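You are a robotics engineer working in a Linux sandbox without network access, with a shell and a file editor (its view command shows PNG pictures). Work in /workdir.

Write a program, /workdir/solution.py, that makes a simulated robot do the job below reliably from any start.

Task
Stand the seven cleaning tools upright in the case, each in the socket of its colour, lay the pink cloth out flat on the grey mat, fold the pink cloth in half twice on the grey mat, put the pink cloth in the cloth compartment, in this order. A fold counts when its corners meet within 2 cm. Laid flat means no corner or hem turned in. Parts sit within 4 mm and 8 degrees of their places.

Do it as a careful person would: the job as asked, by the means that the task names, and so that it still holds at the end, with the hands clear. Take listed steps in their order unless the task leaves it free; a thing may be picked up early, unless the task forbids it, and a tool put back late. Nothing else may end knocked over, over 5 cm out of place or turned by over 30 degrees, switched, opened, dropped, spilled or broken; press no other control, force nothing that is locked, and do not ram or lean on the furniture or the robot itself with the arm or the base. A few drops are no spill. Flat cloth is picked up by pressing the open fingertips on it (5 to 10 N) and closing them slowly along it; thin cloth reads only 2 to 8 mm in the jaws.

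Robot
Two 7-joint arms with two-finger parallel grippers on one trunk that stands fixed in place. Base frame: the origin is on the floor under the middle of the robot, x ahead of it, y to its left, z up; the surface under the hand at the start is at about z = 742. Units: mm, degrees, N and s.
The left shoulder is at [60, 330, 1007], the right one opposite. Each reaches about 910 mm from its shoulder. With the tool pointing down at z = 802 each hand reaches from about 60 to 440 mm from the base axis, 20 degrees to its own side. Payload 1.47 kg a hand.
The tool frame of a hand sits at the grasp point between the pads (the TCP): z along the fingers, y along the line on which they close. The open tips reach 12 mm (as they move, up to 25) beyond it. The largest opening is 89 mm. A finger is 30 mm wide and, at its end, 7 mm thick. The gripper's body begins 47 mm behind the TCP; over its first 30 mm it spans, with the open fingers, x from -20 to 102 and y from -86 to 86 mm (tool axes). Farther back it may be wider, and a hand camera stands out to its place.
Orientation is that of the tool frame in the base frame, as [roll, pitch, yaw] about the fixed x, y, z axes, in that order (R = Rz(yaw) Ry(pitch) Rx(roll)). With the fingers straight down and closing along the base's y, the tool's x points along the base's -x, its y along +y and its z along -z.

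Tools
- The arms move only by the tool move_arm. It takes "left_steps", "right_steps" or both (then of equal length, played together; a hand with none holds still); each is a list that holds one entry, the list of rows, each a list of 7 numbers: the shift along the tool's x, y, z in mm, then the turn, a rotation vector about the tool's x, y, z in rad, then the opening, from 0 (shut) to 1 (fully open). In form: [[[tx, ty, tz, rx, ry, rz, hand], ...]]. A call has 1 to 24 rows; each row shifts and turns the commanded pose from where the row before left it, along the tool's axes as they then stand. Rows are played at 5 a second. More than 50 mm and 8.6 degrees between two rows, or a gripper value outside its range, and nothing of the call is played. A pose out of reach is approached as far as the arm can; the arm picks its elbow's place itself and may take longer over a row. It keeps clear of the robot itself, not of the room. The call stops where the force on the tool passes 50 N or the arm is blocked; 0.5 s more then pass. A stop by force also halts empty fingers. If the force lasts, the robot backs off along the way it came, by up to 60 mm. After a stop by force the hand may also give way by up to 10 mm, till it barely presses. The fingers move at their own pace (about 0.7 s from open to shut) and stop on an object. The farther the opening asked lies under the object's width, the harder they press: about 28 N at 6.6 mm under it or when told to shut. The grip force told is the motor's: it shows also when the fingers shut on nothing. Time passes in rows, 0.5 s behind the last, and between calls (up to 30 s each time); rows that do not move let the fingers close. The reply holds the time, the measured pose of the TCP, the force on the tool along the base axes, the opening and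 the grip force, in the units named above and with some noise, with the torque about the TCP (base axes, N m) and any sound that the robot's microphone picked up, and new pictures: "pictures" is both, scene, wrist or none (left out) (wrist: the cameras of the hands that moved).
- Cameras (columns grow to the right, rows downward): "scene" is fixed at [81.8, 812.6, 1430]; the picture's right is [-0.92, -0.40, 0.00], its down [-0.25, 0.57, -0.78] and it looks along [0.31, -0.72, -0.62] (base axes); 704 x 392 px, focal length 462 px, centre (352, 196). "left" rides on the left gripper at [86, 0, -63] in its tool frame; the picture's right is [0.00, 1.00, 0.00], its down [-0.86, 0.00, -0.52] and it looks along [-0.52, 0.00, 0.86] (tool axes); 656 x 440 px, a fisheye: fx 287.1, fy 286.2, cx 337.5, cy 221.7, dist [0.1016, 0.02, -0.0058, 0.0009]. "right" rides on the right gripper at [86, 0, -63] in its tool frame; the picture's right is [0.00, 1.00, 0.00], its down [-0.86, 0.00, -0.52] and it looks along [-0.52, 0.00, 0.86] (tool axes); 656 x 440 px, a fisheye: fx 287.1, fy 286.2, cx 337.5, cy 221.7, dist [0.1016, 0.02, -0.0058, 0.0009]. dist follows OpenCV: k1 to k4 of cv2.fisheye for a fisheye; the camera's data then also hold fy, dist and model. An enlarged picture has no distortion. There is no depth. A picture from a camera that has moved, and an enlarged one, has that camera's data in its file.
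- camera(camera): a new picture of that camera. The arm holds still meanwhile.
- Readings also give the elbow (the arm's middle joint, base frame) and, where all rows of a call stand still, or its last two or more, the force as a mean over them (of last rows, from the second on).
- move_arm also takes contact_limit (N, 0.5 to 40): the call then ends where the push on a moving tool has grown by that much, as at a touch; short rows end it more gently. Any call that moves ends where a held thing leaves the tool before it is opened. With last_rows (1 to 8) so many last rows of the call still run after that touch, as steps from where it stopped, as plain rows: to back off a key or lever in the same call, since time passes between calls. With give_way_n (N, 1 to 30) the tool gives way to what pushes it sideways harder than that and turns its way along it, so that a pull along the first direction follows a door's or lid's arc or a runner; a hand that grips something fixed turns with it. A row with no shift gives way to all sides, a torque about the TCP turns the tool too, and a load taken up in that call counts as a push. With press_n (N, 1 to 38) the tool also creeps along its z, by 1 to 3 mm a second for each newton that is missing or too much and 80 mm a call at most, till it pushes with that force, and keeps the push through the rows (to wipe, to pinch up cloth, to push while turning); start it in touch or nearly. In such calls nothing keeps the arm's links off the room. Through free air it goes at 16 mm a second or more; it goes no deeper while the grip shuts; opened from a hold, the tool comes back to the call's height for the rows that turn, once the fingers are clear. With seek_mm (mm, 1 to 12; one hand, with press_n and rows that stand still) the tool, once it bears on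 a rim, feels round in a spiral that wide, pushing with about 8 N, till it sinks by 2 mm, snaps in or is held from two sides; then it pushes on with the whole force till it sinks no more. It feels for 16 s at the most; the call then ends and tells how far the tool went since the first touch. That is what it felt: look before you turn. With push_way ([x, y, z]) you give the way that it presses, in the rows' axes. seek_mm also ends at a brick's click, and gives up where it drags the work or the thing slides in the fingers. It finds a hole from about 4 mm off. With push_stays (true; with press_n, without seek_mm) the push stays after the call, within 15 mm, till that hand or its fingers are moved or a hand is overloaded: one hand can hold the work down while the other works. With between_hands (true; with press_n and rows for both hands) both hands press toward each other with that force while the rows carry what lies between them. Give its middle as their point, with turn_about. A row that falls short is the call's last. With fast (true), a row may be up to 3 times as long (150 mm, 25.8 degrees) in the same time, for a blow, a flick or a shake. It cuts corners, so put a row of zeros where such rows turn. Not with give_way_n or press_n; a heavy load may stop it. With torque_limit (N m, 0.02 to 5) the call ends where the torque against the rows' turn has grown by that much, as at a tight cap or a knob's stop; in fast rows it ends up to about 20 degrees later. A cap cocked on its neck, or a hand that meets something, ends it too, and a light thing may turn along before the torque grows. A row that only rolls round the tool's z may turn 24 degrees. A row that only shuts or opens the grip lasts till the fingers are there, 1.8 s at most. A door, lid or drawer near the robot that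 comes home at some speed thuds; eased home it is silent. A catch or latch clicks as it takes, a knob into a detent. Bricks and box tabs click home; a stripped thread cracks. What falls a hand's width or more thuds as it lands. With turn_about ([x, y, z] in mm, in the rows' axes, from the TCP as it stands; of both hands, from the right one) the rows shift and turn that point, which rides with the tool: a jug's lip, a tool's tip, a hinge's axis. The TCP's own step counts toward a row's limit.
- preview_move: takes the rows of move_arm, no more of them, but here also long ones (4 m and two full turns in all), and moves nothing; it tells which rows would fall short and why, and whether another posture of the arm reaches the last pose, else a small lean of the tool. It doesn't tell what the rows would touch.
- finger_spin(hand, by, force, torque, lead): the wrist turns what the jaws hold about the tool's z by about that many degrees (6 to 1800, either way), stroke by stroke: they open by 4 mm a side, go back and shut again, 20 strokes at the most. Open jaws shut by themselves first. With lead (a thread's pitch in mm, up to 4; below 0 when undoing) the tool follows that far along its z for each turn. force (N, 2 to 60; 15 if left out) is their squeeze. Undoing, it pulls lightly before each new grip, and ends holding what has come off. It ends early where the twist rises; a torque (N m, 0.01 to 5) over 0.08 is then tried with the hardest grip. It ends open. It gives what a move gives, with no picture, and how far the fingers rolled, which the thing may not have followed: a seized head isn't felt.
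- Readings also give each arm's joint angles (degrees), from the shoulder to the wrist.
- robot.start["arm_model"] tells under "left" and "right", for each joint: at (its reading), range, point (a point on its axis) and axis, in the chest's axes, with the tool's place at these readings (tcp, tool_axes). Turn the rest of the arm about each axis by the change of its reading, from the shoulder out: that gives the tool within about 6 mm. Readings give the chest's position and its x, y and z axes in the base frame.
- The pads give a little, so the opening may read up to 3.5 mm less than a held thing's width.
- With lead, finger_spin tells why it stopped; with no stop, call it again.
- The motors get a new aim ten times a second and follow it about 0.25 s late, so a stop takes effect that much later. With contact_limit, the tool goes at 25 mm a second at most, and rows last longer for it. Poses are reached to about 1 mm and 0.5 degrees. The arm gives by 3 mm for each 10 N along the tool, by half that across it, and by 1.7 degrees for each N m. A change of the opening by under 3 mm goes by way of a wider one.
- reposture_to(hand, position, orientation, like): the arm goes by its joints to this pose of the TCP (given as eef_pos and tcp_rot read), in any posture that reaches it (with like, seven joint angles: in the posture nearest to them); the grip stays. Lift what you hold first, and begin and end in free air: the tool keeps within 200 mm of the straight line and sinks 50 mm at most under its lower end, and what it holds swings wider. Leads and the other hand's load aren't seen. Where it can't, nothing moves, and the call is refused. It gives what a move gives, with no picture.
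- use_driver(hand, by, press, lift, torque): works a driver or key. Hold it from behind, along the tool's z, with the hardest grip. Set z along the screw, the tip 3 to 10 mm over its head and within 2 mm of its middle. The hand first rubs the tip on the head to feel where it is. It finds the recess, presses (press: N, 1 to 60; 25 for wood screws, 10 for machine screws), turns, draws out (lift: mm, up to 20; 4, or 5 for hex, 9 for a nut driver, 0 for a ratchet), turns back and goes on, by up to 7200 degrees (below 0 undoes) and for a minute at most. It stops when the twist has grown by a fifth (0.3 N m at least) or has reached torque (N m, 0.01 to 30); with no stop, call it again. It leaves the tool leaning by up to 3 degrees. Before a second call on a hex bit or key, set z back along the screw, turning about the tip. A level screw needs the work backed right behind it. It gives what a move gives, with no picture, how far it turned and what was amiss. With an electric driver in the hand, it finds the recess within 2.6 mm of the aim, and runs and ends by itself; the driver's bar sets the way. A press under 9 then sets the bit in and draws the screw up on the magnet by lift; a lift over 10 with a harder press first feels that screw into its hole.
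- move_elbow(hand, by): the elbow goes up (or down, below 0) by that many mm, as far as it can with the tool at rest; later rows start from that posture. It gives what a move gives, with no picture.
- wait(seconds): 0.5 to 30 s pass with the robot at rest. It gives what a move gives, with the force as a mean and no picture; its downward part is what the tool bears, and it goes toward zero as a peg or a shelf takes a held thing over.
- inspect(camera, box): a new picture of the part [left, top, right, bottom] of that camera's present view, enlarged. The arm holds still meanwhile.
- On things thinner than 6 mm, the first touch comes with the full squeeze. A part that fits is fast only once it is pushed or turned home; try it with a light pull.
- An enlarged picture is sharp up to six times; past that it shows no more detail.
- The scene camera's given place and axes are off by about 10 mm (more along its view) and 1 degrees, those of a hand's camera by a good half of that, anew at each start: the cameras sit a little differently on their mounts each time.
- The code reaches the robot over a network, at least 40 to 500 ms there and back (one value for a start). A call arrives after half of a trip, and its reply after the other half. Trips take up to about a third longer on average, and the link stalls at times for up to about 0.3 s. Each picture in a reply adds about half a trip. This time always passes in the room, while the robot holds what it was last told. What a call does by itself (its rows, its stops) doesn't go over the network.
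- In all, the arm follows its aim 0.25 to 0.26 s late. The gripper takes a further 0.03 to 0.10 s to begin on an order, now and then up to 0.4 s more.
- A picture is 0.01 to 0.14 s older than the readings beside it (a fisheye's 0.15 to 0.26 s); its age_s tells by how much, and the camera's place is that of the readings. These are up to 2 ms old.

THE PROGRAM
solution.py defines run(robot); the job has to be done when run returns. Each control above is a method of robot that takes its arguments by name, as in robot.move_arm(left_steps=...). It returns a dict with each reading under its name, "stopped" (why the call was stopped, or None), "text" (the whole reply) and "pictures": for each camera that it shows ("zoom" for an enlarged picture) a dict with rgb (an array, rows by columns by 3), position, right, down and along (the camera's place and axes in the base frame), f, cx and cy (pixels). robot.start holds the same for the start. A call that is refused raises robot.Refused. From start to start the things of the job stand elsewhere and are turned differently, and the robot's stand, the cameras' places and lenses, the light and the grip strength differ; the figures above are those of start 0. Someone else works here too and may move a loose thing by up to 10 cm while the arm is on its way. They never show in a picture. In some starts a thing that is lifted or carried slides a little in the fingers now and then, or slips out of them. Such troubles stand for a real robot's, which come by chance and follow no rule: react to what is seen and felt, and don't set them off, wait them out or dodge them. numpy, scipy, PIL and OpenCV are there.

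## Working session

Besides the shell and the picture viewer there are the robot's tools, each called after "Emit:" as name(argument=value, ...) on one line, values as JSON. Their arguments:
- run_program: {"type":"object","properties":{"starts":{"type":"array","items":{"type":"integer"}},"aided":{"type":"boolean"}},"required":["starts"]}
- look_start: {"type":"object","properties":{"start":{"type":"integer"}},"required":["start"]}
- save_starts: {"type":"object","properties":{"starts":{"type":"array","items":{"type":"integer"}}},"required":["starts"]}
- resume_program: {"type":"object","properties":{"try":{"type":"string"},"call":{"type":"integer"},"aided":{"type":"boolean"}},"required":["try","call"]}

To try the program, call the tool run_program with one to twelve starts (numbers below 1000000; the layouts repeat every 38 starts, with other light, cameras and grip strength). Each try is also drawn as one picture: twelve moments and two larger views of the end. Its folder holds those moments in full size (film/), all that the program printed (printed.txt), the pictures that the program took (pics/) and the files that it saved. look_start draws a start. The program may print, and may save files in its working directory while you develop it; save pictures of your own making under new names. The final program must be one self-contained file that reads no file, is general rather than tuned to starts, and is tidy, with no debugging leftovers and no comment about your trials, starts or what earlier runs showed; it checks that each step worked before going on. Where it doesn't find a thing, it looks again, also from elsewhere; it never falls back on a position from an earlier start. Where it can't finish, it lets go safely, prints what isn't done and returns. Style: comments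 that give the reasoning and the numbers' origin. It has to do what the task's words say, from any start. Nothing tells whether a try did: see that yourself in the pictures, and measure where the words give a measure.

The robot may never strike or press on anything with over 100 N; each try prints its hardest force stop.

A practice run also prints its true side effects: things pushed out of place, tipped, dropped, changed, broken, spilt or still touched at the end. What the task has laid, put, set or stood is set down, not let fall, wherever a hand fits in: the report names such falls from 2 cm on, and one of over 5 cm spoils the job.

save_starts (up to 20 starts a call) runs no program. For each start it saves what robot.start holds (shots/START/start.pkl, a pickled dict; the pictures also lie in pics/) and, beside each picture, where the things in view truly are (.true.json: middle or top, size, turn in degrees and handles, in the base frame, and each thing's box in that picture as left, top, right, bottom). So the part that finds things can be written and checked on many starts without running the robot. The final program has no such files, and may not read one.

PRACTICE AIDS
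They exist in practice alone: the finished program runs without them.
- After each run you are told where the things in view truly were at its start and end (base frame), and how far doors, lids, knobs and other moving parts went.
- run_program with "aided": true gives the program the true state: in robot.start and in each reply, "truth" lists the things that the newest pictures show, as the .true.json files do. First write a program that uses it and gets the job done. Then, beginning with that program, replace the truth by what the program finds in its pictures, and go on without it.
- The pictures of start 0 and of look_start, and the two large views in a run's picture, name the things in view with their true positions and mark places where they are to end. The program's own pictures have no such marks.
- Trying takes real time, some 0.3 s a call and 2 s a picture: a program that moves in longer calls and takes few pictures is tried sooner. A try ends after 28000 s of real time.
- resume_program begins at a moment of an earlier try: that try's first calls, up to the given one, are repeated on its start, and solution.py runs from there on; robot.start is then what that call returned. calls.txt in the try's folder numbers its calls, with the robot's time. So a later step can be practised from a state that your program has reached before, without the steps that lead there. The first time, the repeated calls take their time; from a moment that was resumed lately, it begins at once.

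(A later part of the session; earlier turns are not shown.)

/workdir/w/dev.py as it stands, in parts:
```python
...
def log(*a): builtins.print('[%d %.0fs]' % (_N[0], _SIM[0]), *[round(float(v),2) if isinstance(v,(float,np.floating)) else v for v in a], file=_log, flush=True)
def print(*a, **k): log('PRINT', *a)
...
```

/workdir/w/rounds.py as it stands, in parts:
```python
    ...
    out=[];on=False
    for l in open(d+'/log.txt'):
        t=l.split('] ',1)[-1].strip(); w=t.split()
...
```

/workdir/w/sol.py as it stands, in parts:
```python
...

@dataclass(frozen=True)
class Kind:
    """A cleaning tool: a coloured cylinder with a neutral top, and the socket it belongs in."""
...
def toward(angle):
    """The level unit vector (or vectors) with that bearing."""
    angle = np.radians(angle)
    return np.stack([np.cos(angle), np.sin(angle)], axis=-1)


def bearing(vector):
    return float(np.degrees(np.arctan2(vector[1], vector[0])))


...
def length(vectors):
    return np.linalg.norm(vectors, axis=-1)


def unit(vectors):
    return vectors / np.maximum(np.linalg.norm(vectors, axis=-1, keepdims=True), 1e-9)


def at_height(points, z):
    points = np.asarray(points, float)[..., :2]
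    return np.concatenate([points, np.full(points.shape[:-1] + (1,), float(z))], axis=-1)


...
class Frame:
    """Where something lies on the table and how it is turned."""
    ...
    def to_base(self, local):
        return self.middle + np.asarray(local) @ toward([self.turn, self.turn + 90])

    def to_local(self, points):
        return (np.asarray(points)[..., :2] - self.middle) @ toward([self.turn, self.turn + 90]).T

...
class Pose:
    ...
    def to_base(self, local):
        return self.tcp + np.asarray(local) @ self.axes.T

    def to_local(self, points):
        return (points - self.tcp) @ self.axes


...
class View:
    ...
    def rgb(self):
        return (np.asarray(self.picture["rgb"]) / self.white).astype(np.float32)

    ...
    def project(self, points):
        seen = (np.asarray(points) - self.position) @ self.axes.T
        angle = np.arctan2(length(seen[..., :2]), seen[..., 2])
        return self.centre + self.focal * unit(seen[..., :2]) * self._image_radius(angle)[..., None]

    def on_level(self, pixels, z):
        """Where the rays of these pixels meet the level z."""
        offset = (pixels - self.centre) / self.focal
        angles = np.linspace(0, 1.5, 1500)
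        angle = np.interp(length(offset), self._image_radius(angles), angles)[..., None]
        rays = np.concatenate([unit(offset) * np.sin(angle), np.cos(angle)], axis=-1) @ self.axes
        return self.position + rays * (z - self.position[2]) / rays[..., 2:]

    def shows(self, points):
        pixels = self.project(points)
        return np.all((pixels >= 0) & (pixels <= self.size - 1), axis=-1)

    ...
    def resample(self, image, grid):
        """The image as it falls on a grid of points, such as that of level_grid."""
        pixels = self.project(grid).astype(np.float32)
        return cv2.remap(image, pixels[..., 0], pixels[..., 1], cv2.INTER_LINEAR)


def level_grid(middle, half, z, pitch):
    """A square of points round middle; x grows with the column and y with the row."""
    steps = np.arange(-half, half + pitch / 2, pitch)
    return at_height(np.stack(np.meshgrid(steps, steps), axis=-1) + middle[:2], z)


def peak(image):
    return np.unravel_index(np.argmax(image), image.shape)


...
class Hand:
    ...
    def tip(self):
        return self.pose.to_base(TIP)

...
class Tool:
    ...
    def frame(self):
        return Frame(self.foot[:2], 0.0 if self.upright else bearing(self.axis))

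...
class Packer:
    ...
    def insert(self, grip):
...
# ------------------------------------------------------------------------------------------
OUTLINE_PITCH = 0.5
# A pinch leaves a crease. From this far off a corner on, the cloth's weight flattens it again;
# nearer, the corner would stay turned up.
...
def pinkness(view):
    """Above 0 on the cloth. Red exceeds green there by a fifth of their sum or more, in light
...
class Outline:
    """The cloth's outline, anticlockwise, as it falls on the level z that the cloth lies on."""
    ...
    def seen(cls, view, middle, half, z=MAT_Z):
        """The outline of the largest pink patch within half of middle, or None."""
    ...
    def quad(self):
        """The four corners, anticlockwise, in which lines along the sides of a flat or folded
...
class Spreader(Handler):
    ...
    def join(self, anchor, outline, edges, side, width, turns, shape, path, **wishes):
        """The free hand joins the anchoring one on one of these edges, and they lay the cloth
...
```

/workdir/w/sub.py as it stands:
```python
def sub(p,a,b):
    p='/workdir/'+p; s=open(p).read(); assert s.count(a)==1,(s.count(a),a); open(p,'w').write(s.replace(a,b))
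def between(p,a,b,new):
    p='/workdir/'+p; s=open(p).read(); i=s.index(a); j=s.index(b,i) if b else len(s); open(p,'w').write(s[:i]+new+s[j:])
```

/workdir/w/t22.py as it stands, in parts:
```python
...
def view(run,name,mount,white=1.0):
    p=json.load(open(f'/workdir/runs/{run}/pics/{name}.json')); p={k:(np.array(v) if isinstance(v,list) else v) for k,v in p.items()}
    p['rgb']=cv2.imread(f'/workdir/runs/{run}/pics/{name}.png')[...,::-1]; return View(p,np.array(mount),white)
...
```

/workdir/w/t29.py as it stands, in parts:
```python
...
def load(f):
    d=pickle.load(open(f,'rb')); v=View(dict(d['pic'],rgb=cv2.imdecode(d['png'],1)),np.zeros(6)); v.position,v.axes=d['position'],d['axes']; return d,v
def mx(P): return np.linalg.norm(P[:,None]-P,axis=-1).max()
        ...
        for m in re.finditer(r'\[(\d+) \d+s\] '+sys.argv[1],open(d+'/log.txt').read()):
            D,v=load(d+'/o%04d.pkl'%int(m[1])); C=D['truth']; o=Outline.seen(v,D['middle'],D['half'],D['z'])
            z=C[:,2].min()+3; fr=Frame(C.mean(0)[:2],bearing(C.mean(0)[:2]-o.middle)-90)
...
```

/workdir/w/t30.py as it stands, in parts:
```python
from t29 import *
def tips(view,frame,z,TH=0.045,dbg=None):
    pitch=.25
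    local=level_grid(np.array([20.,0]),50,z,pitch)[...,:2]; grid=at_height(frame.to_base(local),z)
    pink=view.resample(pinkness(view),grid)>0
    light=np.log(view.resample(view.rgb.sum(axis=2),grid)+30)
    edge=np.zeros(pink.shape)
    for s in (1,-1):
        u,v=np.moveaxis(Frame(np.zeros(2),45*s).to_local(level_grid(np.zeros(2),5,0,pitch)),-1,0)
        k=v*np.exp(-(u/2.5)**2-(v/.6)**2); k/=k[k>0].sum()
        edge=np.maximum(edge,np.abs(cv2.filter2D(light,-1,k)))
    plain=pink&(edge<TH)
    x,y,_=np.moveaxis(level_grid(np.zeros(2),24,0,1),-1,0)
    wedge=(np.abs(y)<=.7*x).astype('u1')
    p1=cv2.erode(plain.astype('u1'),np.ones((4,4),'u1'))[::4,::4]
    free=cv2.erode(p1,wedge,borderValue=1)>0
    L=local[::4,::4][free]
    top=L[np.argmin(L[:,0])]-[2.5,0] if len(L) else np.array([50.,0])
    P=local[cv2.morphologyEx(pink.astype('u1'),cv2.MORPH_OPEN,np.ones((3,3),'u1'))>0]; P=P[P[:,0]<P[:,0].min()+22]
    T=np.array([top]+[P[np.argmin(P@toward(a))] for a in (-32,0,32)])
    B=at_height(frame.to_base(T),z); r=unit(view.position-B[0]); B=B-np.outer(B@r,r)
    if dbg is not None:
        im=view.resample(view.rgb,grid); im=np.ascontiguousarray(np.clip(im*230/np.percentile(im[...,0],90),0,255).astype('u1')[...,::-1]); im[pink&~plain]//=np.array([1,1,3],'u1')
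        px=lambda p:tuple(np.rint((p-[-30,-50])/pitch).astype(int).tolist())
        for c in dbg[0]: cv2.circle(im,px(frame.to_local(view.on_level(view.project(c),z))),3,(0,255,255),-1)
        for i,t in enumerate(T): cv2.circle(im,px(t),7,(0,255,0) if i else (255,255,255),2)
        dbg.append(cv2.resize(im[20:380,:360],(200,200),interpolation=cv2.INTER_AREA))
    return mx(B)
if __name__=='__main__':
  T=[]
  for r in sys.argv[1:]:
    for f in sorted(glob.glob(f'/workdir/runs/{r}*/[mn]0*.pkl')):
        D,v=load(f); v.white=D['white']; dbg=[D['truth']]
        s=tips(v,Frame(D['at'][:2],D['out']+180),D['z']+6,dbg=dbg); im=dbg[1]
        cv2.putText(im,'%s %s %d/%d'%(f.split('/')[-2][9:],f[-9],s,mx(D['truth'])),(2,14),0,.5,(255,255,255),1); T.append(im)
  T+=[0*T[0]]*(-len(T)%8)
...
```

View /workdir/w/a.png

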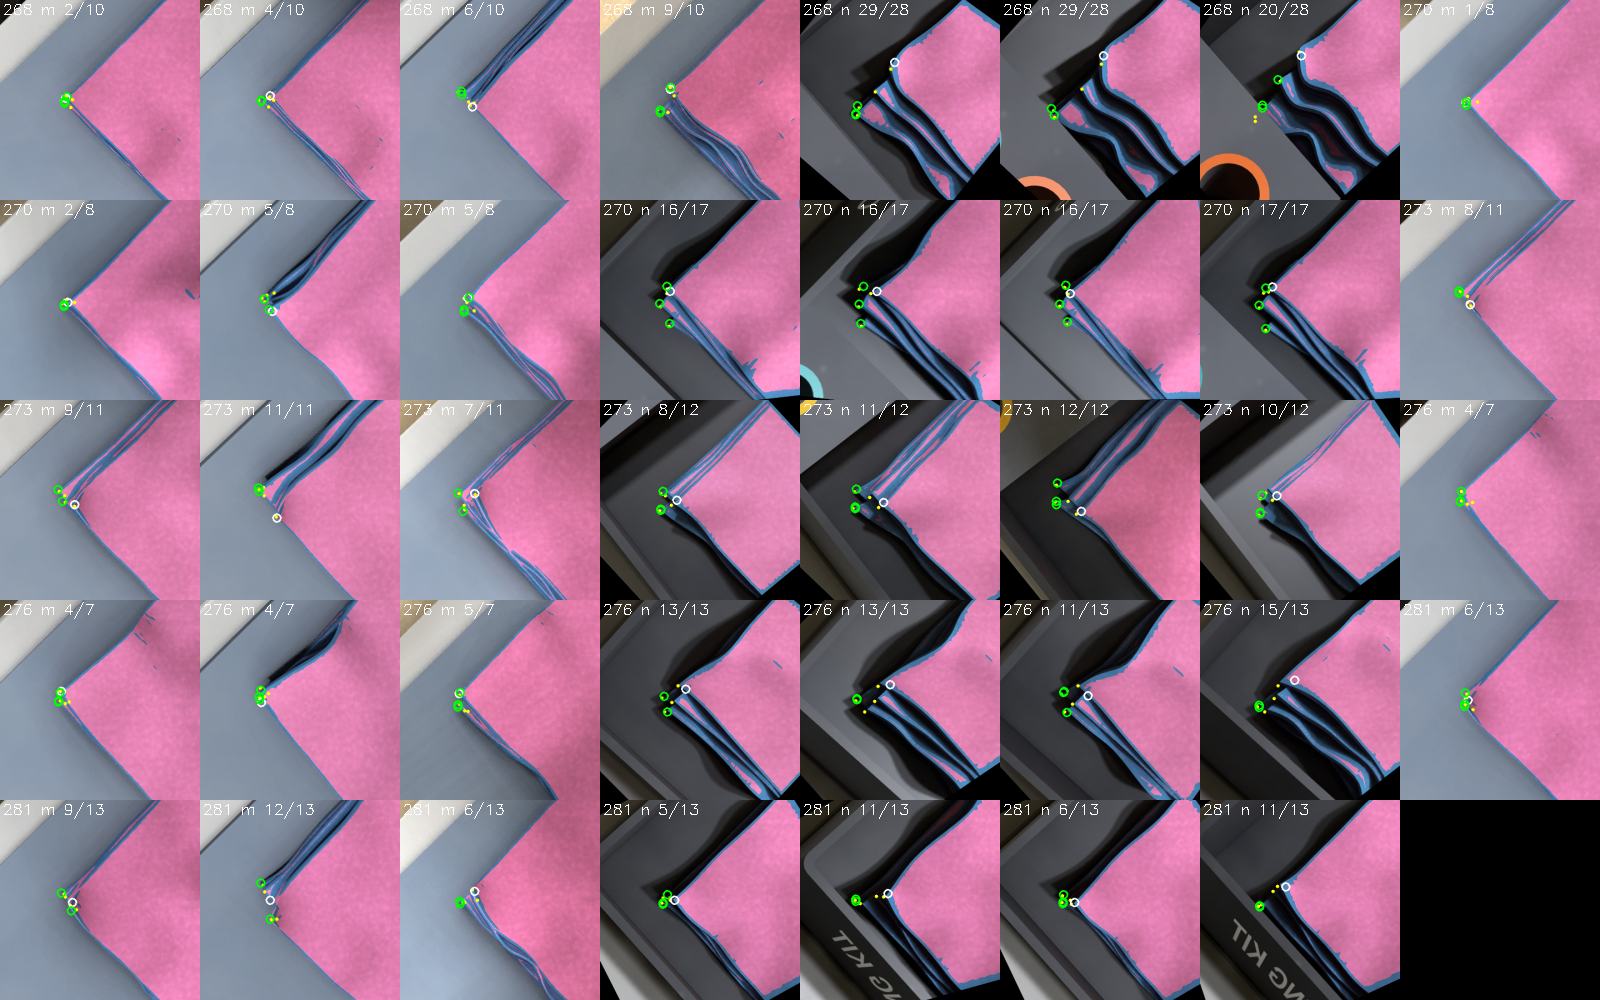

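```bash
cd /workdir/w; cat > t31.py <<'E'
from t30 import *
T=[]
for r in sys.argv[2:]:
  for d in sorted(glob.glob(f'/workdir/runs/{r}*')):
    for m in re.finditer(r'\[(\d+) \d+s\] (?:'+sys.argv[1]+')',open(d+'/log.txt').read()):
        D,v=load(d+'/o%04d.pkl'%int(m[1])); C=D['truth']; o=Outline.seen(v,D['middle'],D['half'],D['z'])
        z=(746 if D['z']>760 else 742)+6; o=Outline.seen(v,D['middle'],D['half'],z)
        c=min(o.quad,key=lambda p:length(p-np.median(C,axis=0)[:2])); fr=Frame(c,bearing(o.quad.mean(0)-c))
        dbg=[C]; s=tips(v,fr,z,dbg=dbg); im=cv2.resize(dbg[1],(160,160),interpolation=cv2.INTER_AREA)
        cv2.putText(im,'%s %d/%d'%(d.split('/')[-1][9:],s,mx(C)),(2,14),0,.5,(255,255,255),1); T.append((mx(C),im))
T=[t[1] for t in sorted(T,key=lambda t:t[0])]; T+=[0*T[0]]*(-len(T)%11)
cv2.imwrite('/workdir/w/a.png',np.vstack([np.hstack(T[i:i+11]) for i in range(0,len(T),11)]))
E
time python3 t31.py 'folded\? 2|stowed\?' 087 094 097 098
```

```text
real	0m22.708s
user	0m21.422s
sys	0m1.946s
```

View /workdir/w/a.png

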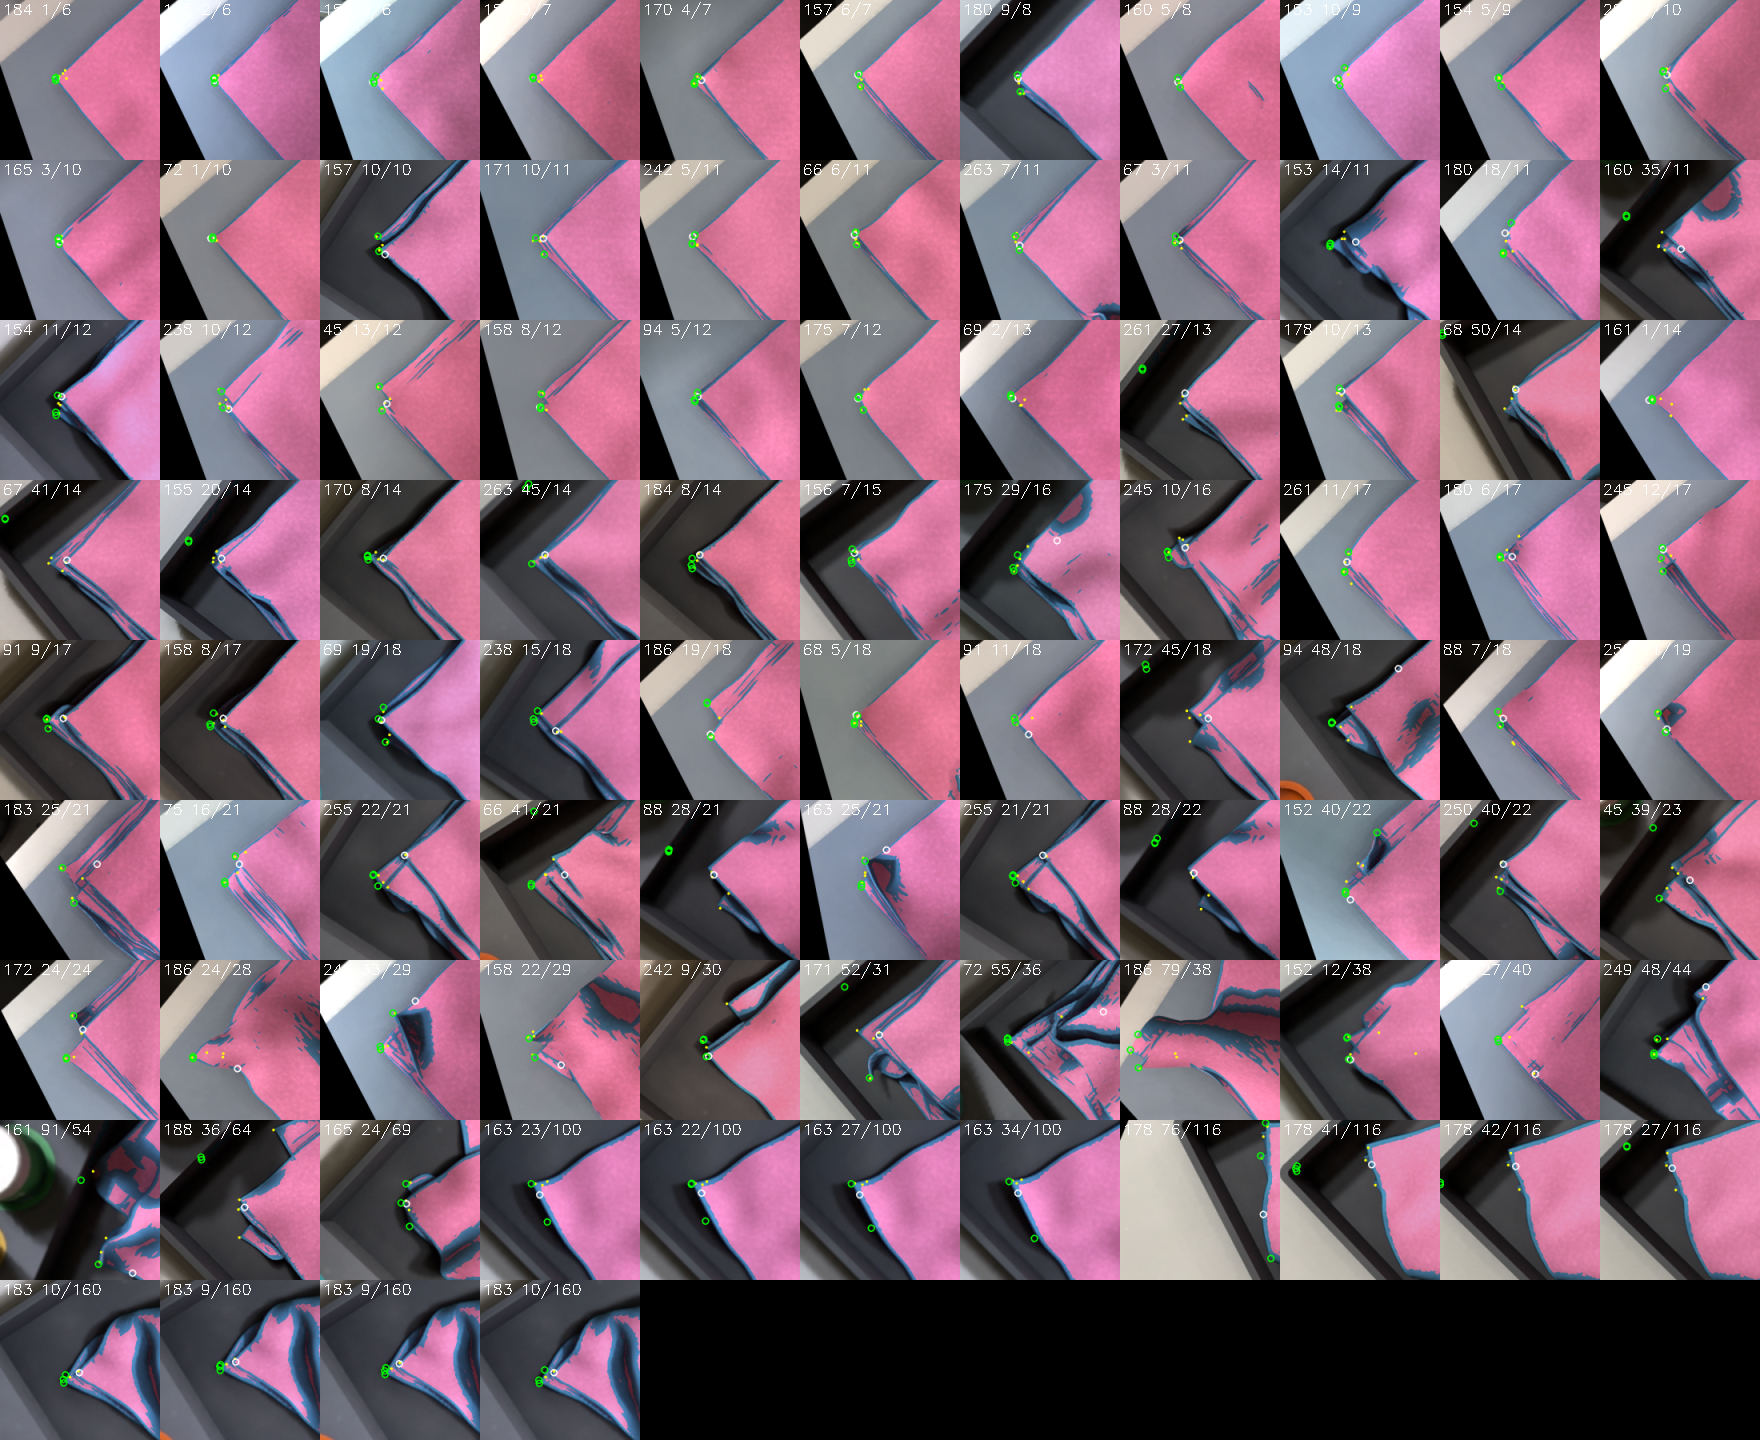

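```bash
cd /workdir; python3 - <<'E'
import sys; sys.path.insert(0,'w')
from sub import sub, between
sub('src/50_clothsee.py','''@dataclass
class Corner:''','''def corner_tips(view, grid):
    """Where the layers of a folded cloth end, on a fine grid whose x runs inward from their corner.
    The top layer fills the largest wedge that no edge crosses; others show where they jut out."""
    x, y, _ = np.moveaxis(level_grid(np.zeros(2), 22, 0, TIP_PITCH), -1, 0)
    disc = cv2.getStructuringElement(cv2.MORPH_ELLIPSE, (int(10 / TIP_PITCH) + 1,) * 2)
    pink = cv2.medianBlur(view.resample(pinkness(view), grid), 5) > 4
    light = np.log(view.resample(view.rgb.sum(axis=2), grid) + 30)
    plain = pink
    for along, across in ((x + y, x - y), (x - y, x + y)):
        # A hem makes a sharp step of 5 % or more; the wider kernel takes out gradual shading.
        narrow, wide = (across * np.exp(-(along / 3.5) ** 2 - (across / width) ** 2) / width ** 3 for width in (0.85, 2))
        plain = plain & (np.abs(cv2.filter2D(light, -1, (narrow - wide) / (narrow - wide)[across > 0].sum())) < 0.05)
    wedges = cv2.erode(plain.astype(np.uint8), (np.abs(y) <= 0.7 * (x - 2.5)).astype(np.uint8)) > 0
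    wedges[len(wedges) // 2, -1] = True
    # Cloth fills half of a disc round a point on its edge, and a quarter round a tip.
    solid = cv2.morphologyEx(pink.astype(np.float32), cv2.MORPH_CLOSE, disc)
    jutting = np.abs(solid * cv2.filter2D(solid, -1, disc / disc.sum()) - 0.25) < 0.1
    inner = np.s_[len(disc):-len(disc), len(disc):-len(disc)]
    return np.r_[grid[inner][jutting[inner]], [grid[peak(wedges.T)[::-1]]]]


@dataclass
class Corner:''')
sub('src/50_clothsee.py',"OUTLINE_PITCH = 0.5\n","OUTLINE_PITCH, TIP_PITCH = 0.5, 0.25\n")
E
cat src/*.py > w/sol.py; cd w; python3 - <<'E'
s=open('t30.py').read(); i=s.index('def tips'); j=s.index("if __name__")
s=s[:i]+'''def tips(view,frame,z,dbg=None):
    pitch=.25; grid=at_height(frame.to_base(level_grid(np.array([20.,0]),50,z,pitch)[...,:2]),z)
    B=corner_tips(view,grid); T=frame.to_local(B); r=unit(view.position-B[0]); B=B-np.outer(B@r,r)
    if dbg is not None:
        im=view.resample(view.rgb,grid); im=np.ascontiguousarray(np.clip(im*230/np.percentile(im[...,0],90),0,255).astype('u1')[...,::-1])
        px=lambda p:tuple(np.rint((p-[-30,-50])/pitch).astype(int).tolist())
        for c in dbg[0]: cv2.circle(im,px(frame.to_local(view.on_level(view.project(c),z))),3,(0,255,255),-1)
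        for t in T[:-1:5]: cv2.circle(im,px(t),7,(0,255,0),1)
        cv2.circle(im,px(T[-1]),7,(255,255,255),2)
        dbg.append(cv2.resize(im[20:380,:360],(200,200),interpolation=cv2.INTER_AREA))
    return mx(B)
'''+s[j:]
open('t30.py','w').write(s)
E
time python3 t31.py 'folded\? 2|stowed\?' 087 094 097 098
```

```text
real	0m25.684s
user	0m24.101s
sys	0m2.322s
```

View /workdir/w/a.png

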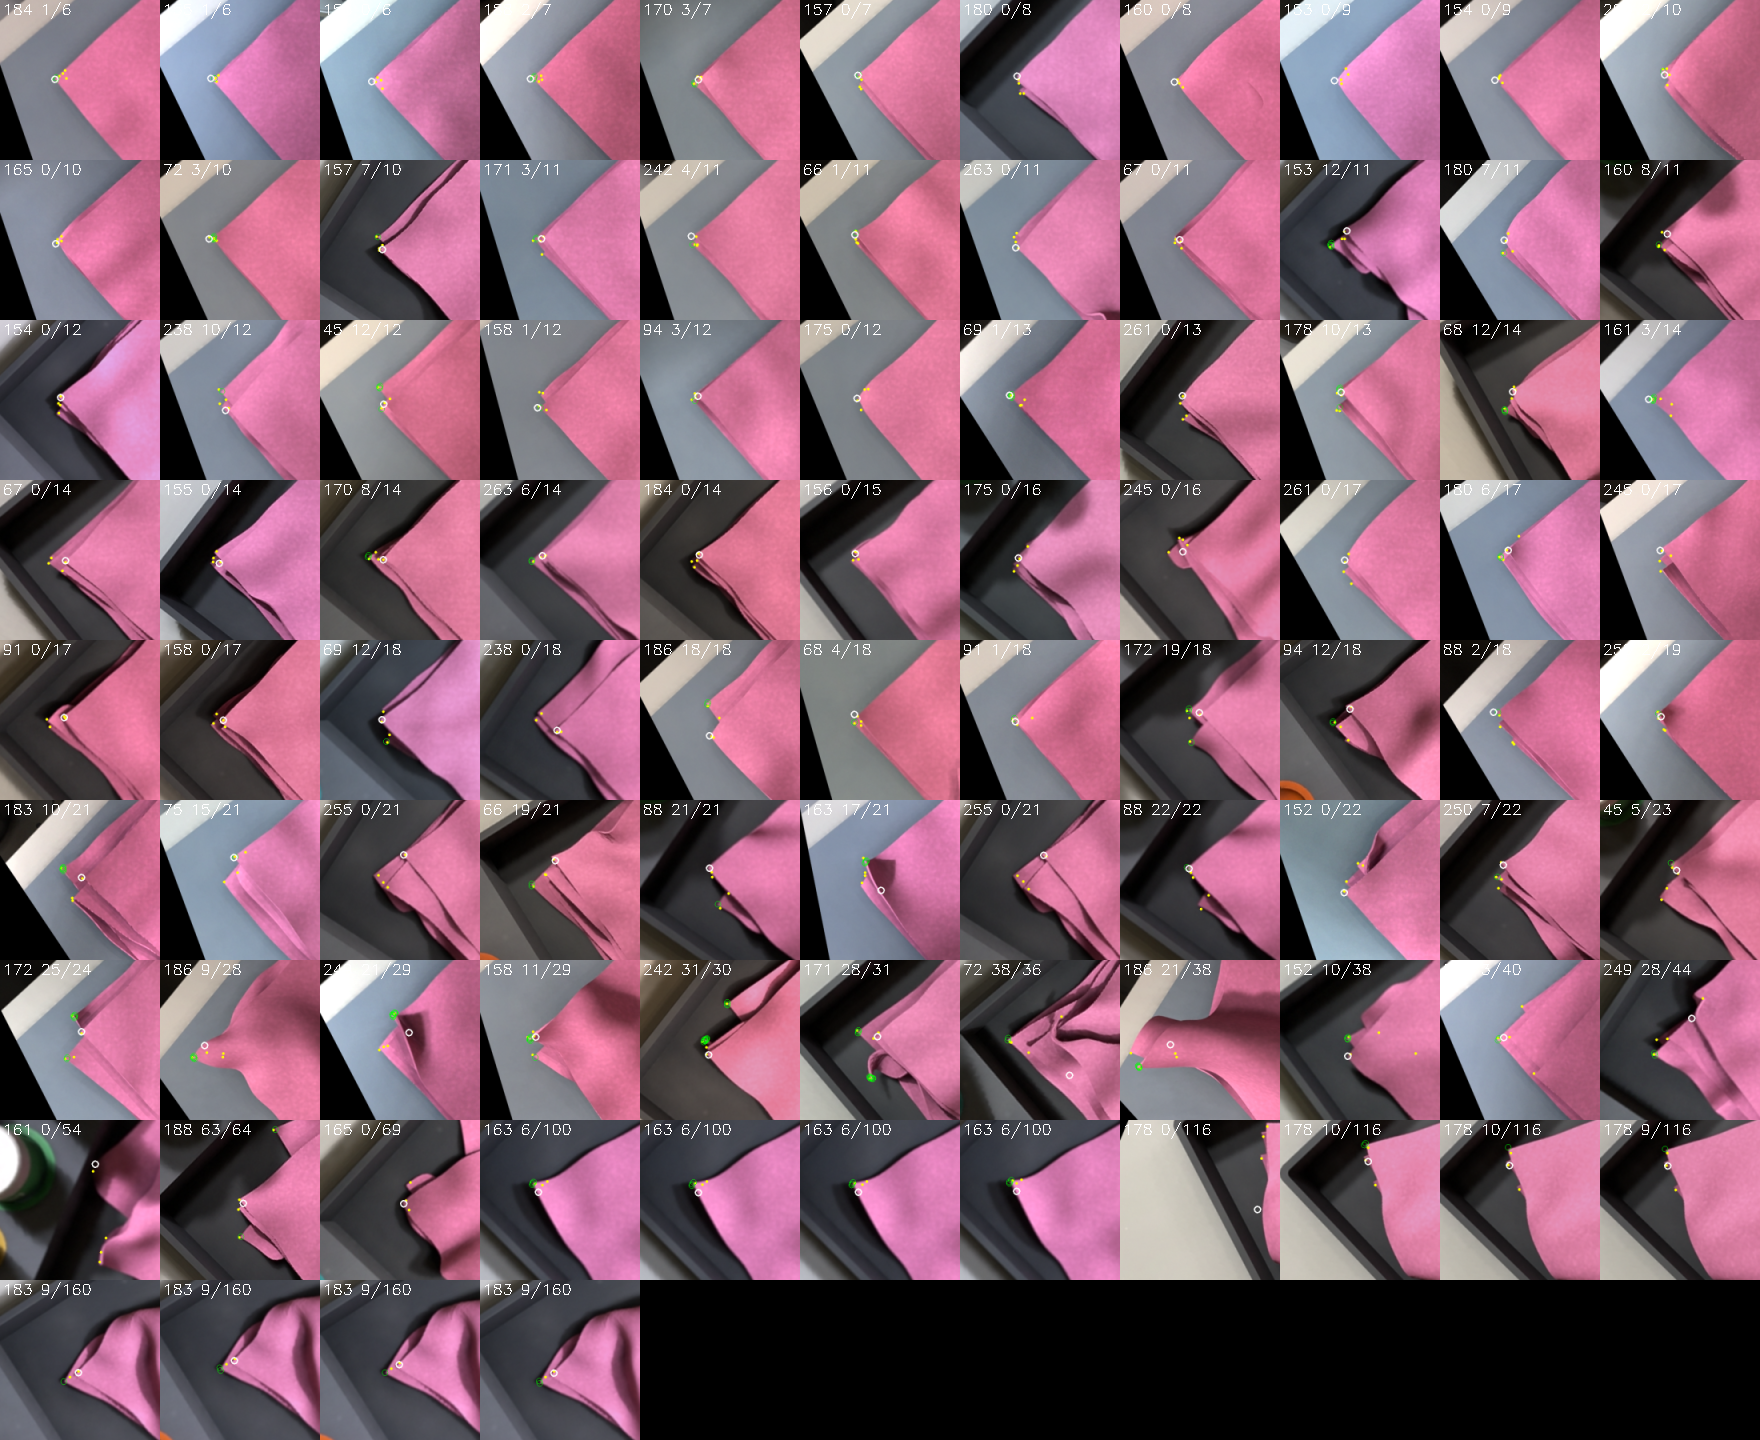

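```bash
cd /workdir; python3 - <<'E'
import sys; sys.path.insert(0,'w')
from sub import sub, between
between('src/50_clothsee.py','''    # Cloth fills half of a disc''','''

@dataclass
class Corner''','''    # Cloth fills half of a disc round a point on its edge, and much less round a tip.
    solid = cv2.morphologyEx(pink.astype(np.float32), cv2.MORPH_CLOSE, disc)
    shares = cv2.filter2D(solid, -1, disc / disc.sum())
    inner = cv2.erode(np.ones_like(solid), disc, borderValue=0) * solid > 0
    tips = [np.argmin(np.argwhere(inner)[:, ::-1] @ toward(turn)) for turn in (-25, 0, 25) if inner.any()]
    return np.r_[grid[inner][tips], grid[inner & (shares < JUT)], [grid[peak(wedges.T)[::-1]]]]
''')
sub('src/50_clothsee.py',"sum())) < 0.05)","sum())) < STEP)")
sub('src/50_clothsee.py',"0.7 * (x - 2.5)","0.7 * (x - 2)")
E
cat src/*.py > w/sol.py; cd w; cat > t32.py <<'E'
from t30 import *
import sol,os
if not os.path.exists('t32.pkl'):
  S=[]
  for r in '087 094 097 098'.split():
   for d in sorted(glob.glob(f'/workdir/runs/{r}*')):
    seen=set()
    for m in re.finditer(r'\[(\d+) \d+s\] (folded\? 2|stowed\?)',open(d+'/log.txt').read()):
        if m[2] in seen: continue
        seen.add(m[2]); f=d+'/o%04d.pkl'%int(m[1]); D,v=load(f); C=D['truth']
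        z=(746 if D['z']>760 else 742)+6; o=Outline.seen(v,D['middle'],D['half'],z)
        c=min(o.quad,key=lambda p:length(p-np.median(C,axis=0)[:2])); 
        if mx(C)<70: S.append((mx(C),mx(C[:,:2]),d[23:]+m[2][0],[f],c,bearing(o.quad.mean(0)-c),z))
  S.sort(key=lambda s:s[0])
  for d in sorted(glob.glob(f'/workdir/runs/099*')):
    for t in 'mn':
        F=sorted(glob.glob(d+f'/{t}0*.pkl'))
        if F: D,v=load(F[0]); S.append((mx(D['truth']),mx(D['truth'][:,:2]),d[23:]+t,F,D['at'][:2],D['out']+180,D['z']+6))
  pickle.dump(S,open('t32.pkl','wb'))
P=eval(sys.argv[1])
def go(s):
    V=[load(f)[1] for f in s[3]]; o=[]
    for sol.JUT,sol.STEP in P: o.append(max(tips(v,Frame(s[4],s[5]),s[6]) for v in V))
    return '%s %d/%d: %s'%(s[2],s[0],s[1],' '.join('%d'%x for x in o))
from multiprocessing import Pool
print(' | '.join(Pool(2).map(go,pickle.load(open('t32.pkl','rb')))))
E
time python3 t32.py "[(.37,.05),(.39,.035),(.41,.028),(.39,.022)]"
```

```text
184f 6/5: 2 2 3 62 | 155f 6/4: 2 3 66 71 | 156f 6/6: 3 3 30 67 | 188f 7/5: 2 11 70 53 | 170f 7/6: 3 15 51 60 | 157f 7/5: 6 6 17 69 | 180s 8/8: 8 8 9 16 | 160f 8/7: 2 9 15 70 | 153f 9/9: 2 2 13 72 | 154f 9/6: 1 1 6 62 | 255f 10/9: 9 18 19 73 | 165f 10/4: 2 2 34 56 | 72f 10/4: 3 4 17 70 | 157s 10/8: 7 10 23 70 | 171f 11/9: 3 4 31 73 | 242f 11/5: 5 5 6 73 | 66f 11/5: 6 7 19 72 | 263f 11/9: 7 7 15 70 | 67f 11/8: 3 18 57 57 | 153s 11/11: 12 12 20 19 | 160s 11/10: 9 10 18 64 | 154s 12/9: 10 17 17 20 | 238f 12/12: 11 11 24 71 | 45f 12/11: 13 14 28 50 | 158f 12/11: 7 9 44 68 | 94f 12/4: 4 5 19 23 | 175f 12/12: 5 6 14 71 | 69f 13/4: 2 2 27 61 | 261s 13/12: 14 14 47 56 | 178f 13/9: 11 12 24 59 | 68s 14/13: 13 14 14 14 | 161f 14/10: 2 2 3 49 | 67s 14/11: 9 9 26 56 | 155s 14/8: 7 14 70 70 | 170s 14/9: 9 9 10 68 | 263s 14/10: 7 8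 8 8 | 184s 14/9: 8 8 19 68 | 156s 15/7: 6 7 8 34 | 175s 16/16: 7 6 6 43 | 245s 16/13: 8 11 12 29 | 261f 17/17: 11 11 25 66 | 180f 17/16: 6 12 18 64 | 245f 17/12: 12 15 26 58 | 91s 17/13: 10 10 20 62 | 158s 17/9: 8 16 21 76 | 69s 18/17: 18 19 19 21 | 238s 18/15: 14 14 14 15 | 186f 18/18: 19 19 36 47 | 68f 18/6: 5 6 5 16 | 91f 18/14: 2 2 63 50 | 172s 18/17: 20 20 21 32 | 94s 18/18: 12 37 59 62 | 88f 18/14: 7 13 18 74 | 250f 19/7: 4 16 17 48 | 183f 21/20: 19 27 56 49 | 75f 21/20: 16 17 29 46 | 66s 21/20: 21 21 50 54 | 88s 21/21: 24 24 25 24 | 163f 21/12: 17 19 62 49 | 255s 21/21: 21 21 32 60 | 152f 22/17: 6 9 41 52 | 250s 22/15: 16 17 21 51 | 45s 23/19: 20 22 22 60 | 172f 24/24: 25 26 32 64 | 249f 29/22: 21 39 37 49 | 242s 30/30: 32 32 33 33 | 171s 31/29: 28 28 29 64 | 72s 36/34: 39 51 61 67 | 152s 38/37: 12 12 25 38 | 253f 40/40: 4 40 47 72 | 249s 44/42: 29 40 45 59 | 161s 54/51: 57 58 58 58 | 188s 64/64: 65 65 66 93 | 165s 69/69: 22 23 23 53 | 268m 10/5: 9 20 72 63 | 268n 28/25: 90 90 90 90 | 270m 8/6: 5 5 66 73 | 270n 17/17: 64 64 73 89 | 273m 11/8: 11 17 73 75 | 273n 12/7: 88 88 88 88 | 276m 7/7: 4 4 48 79 | 276n 13/13: 59 60 60 61 | 281m 13/7: 13 16 57 60 | 281n 13/4: 59 59 87 89
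real	0m32.487s
user	0m52.434s
sys	0m0.949s
```

```bash
cd /workdir; python3 - <<'E'
import sys; sys.path.insert(0,'w')
from sub import sub, between
between('src/50_clothsee.py','''    wedges = cv2.erode(plain''','''    wedges[len''','''    wedges = cv2.filter2D(np.float32(~plain), -1, np.float32(np.abs(y) <= 0.7 * (x - 0.5))) * TIP_PITCH ** 2 < TOL
''')
sub('src/50_clothsee.py',"cv2.erode(np.ones_like(solid), disc, borderValue=0)","cv2.erode(np.float32(view.shows(grid)), disc, borderValue=0)")
E
cat src/*.py > w/sol.py; cd w; sed -i 's/for sol.JUT,sol.STEP in P/for sol.JUT,sol.STEP,sol.TOL in P/' t32.py; time python3 t32.py "[(.39,.045,1.5),(.39,.036,2),(.395,.03,3)]"
```

```text
184f 6/5: 2 2 2 | 155f 6/4: 2 2 5 | 156f 6/6: 3 3 3 | 188f 7/5: 2 2 12 | 170f 7/6: 3 4 4 | 157f 7/5: 6 6 6 | 180s 8/8: 8 8 8 | 160f 8/7: 2 2 2 | 153f 9/9: 2 2 2 | 154f 9/6: 2 2 2 | 255f 10/9: 9 9 12 | 165f 10/4: 2 2 3 | 72f 10/4: 2 2 2 | 157s 10/8: 8 8 10 | 171f 11/9: 4 4 4 | 242f 11/5: 5 5 5 | 66f 11/5: 7 7 7 | 263f 11/9: 7 7 7 | 67f 11/8: 3 4 5 | 153s 11/11: 12 12 12 | 160s 11/10: 10 10 10 | 154s 12/9: 11 11 11 | 238f 12/12: 11 11 11 | 45f 12/11: 13 13 13 | 158f 12/11: 8 8 10 | 94f 12/4: 5 5 5 | 175f 12/12: 6 6 6 | 69f 13/4: 2 2 2 | 261s 13/12: 14 14 16 | 178f 13/9: 12 12 12 | 68s 14/13: 14 14 14 | 161f 14/10: 2 2 3 | 67s 14/11: 10 10 10 | 155s 14/8: 7 7 10 | 170s 14/9: 9 9 9 | 263s 14/10: 7 8 8 | 184s 14/9: 8 8 8 | 156s 15/7: 7 7 7 | 175s 16/16: 7 6 7 | 245s 16/13: 11 11 11 | 261f 17/17: 11 11 11 | 180f 17/16: 6 7 7 | 245f 17/12: 13 13 13 | 91s 17/13: 11 11 11 | 158s 17/9: 8 8 11 | 69s 18/17: 19 19 19 | 238s 18/15: 15 15 14 | 186f 18/18: 19 19 19 | 68f 18/6: 6 6 6 | 91f 18/14: 2 2 3 | 172s 18/17: 20 20 20 | 94s 18/18: 12 13 22 | 88f 18/14: 7 7 7 | 250f 19/7: 4 4 5 | 183f 21/20: 20 20 28 | 75f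 21/20: 17 17 17 | 66s 21/20: 21 21 21 | 88s 21/21: 24 24 24 | 163f 21/12: 18 19 19 | 255s 21/21: 21 21 21 | 152f 22/17: 6 6 6 | 250s 22/15: 17 17 17 | 45s 23/19: 22 22 22 | 172f 24/24: 26 26 27 | 249f 29/22: 22 22 32 | 242s 30/30: 32 32 32 | 171s 31/29: 28 28 29 | 72s 36/34: 39 40 52 | 152s 38/37: 12 12 12 | 253f 40/40: 24 38 39 | 249s 44/42: 40 40 40 | 161s 54/51: 58 58 58 | 188s 64/64: 65 65 66 | 165s 69/69: 23 23 23 | 268m 10/5: 10 10 41 | 268n 28/25: 26 26 25 | 270m 8/6: 5 6 6 | 270n 17/17: 18 18 18 | 273m 11/8: 11 10 18 | 273n 12/7: 13 13 22 | 276m 7/7: 4 4 5 | 276n 13/13: 15 16 16 | 281m 13/7: 13 13 13 | 281n 13/4: 15 15 15
real	0m22.480s
user	0m40.414s
sys	0m0.634s
```

```bash
cd /workdir; for s in 270 273 276 281 287 293 295; do echo == $s; grep -v '  \. ' runs/099_start$s/log.txt | grep -E 'pull|flat\?|PRINT' | tail -n +3| cut -d' ' -f3- | cut -c1-90 | tr '\n' ';' | tr -s ' '; echo; done; python3 w/mont.py 7 250 $(ls runs/099_start295/o0*.png | tail -n 11) $(ls runs/099_start293/o0*.png | tail -n 9) $(ls runs/099_start296/o0*.png | tail -n 2|head -1)
```

```text
== 270
pull 0 110.0 110.4 [10, -10];flat? 1.01 [280.5 272. 274.2 281. ] [8.3 2.5 6. 1.4];pull 90 63.0 115.27 [21, -10];flat? 1.01 [279.8 273.9 272.6 279.3] [7.2 1. 8.2 3.4];flat? 1.01 [279.9 273.8 272.6 279.5] [1.6 0.9 8.3 3.3];PRINT Setback: a corner of the cloth stayed on the mat;PRINT The kit is packed.;
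== 273
pull 180 109.13 112.8 [9, -10];flat? 1.02 [277.8 279.6 276.6 275.1] [0.1 1.3 2.7 1.4];pull 270 58.63 113.32 [22, -13];flat? 1.02 [273.3 279.6 278.2 279.4] [1.3 1.2 1.6 2.1];PRINT The kit is packed.;
== 276
pull 180 110.0 80 [10, -10];flat? 0.91 [275.7 235.4 277.7 265.9] [8.4 1.4 3.4 3. ];pull 270 76.62 113.85 [10, -12];flat? 1.02 [274.9 279.3 279.5 275.7] [ 2.9 12.3 1.9 0.9];pull 360 25.7 112.87 [10, -10];flat? 1.02 [280.2 274.5 278.2 278.8] [3.2 5. 1.2 0.1];PRINT Setback: a corner of the cloth stayed on the mat;PRINT The kit is packed.;
== 281
pull 180 106.0 81.81 [9, -10];flat? 1.0 [274.6 280.3 277.1 269.9] [6.8 1.7 4.4 3.8];pull 270 44.25 113.56 [10];flat? 1.0 [265.6 279.3 275.4 280.9] [3.9 0.3 7.7 6.1];PRINT The kit is packed.;
== 287
pull 180 110.0 84.9 [9, -10];flat? 0.91 [273. 263.5 275.4 238.6] [10.8 12.5 9. 4.9];pull 270 35.41 112.72 [22, -13];flat? 0.96 [271. 276.9 280. 248.6] [6.8 6.3 6. 3.4];pull 360 36.5 80 [10, -10];flat? 0.97 [277.3 274.2 275.7 256.9] [8.6 4.9 6.1 3.2];pull 450 10.0 113.67 [19, -10];flat? 0.98 [275.7 279.9 276. 257.7] [5.6 2.7 6.5 2. ];pull 540 35.51 114.95 [20, -10];flat? 1.0 [274.8 277.4 275.8 268.5] [3.5 0.6 7.3 1.9];
== 293
pull 180 110.0 115.89 [8, -10];flat? 0.94 [282.4 287.3 275.3 228.1] [ 6.7 12.8 2. 2.6];pull 270 63.63 112.66 [21, -12];flat? 0.95 [279.9 291.6 278.2 229.2] [ 5.4 12.6 0.9 2.4];pull 360 60.0 80 [10, -10];flat? 0.92 [286.7 282.9 268.7 226.1] [ 5.2 11.1 0.2 2.9];pull 450 60.0 118.37 [21, -10];flat? 0.99 [281.1 278. 274.3 266.7] [18.3 0.8 0.8 2. ];pull 540 38.15 113.98 [19, -10];flat? 1.0 [277.2 281. 277.1 269.2] [21.2 0.7 3.3 1.9];pull 630 45.37 113.55 [10];PRINT Setback: stopped in row 3 (left hand): the held thing left the tool; the commanded p;flat? 0.97 [273. 282.5 259.3 274.5] [24.6 1.7 5.7 1.9];flat? 0.85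 [238.4 281.9 231.1 269.8] [22.2 0.9 3.1 2.3];
== 295
pull 0 110.0 98.74 [10, -10];flat? 1.02 [277.5 277.6 278.9 276.6] [0.4 6.2 0.9 1.8];PRINT Setback: there is no room to pull the cloth smooth;flat? 1.02 [277.5 277.9 279. 276.7] [0.5 6.3 1. 1.9];pull -180 36.88 113.95 [10, -10];flat? 1.02 [279.1 279.9 278.8 274.5] [1.1 4.6 0.7 2.2];pull -270 10.0 114.55 [20, -10];flat? 1.02 [278.6 281.1 276.3 276. ] [1. 3. 0.2 1.5];pull -360 39.38 113.01 [-10];flat? 1.02 [280.7 273.9 278.7 275.1] [3.1 2.4 0.2 3.9];pull -450 60.33 114.33 [-22];flat? 0.98 [268.1 287.7 272.5 262.1] [4.2 0.8 8.9 7.6];flat? 0.83 [222. 278.4 234.9 275. ] [3.4 4.9 5.3 4.2];pull 0 60.0 112.49 [-10];flat? 0.99 [280.3 278. 276.2 264.3] [5.9 5.2 4.2 7.3];pull -90 10.0 113.11 [12, -10];flat? 1.01 [277.8 279.5 273.3 274.8] [3.1 3.8 2.3 2.9];flat? 0.81 [217.3 279.3 227.4 276.2] [3.4 4.1 5.1 4.1];
```

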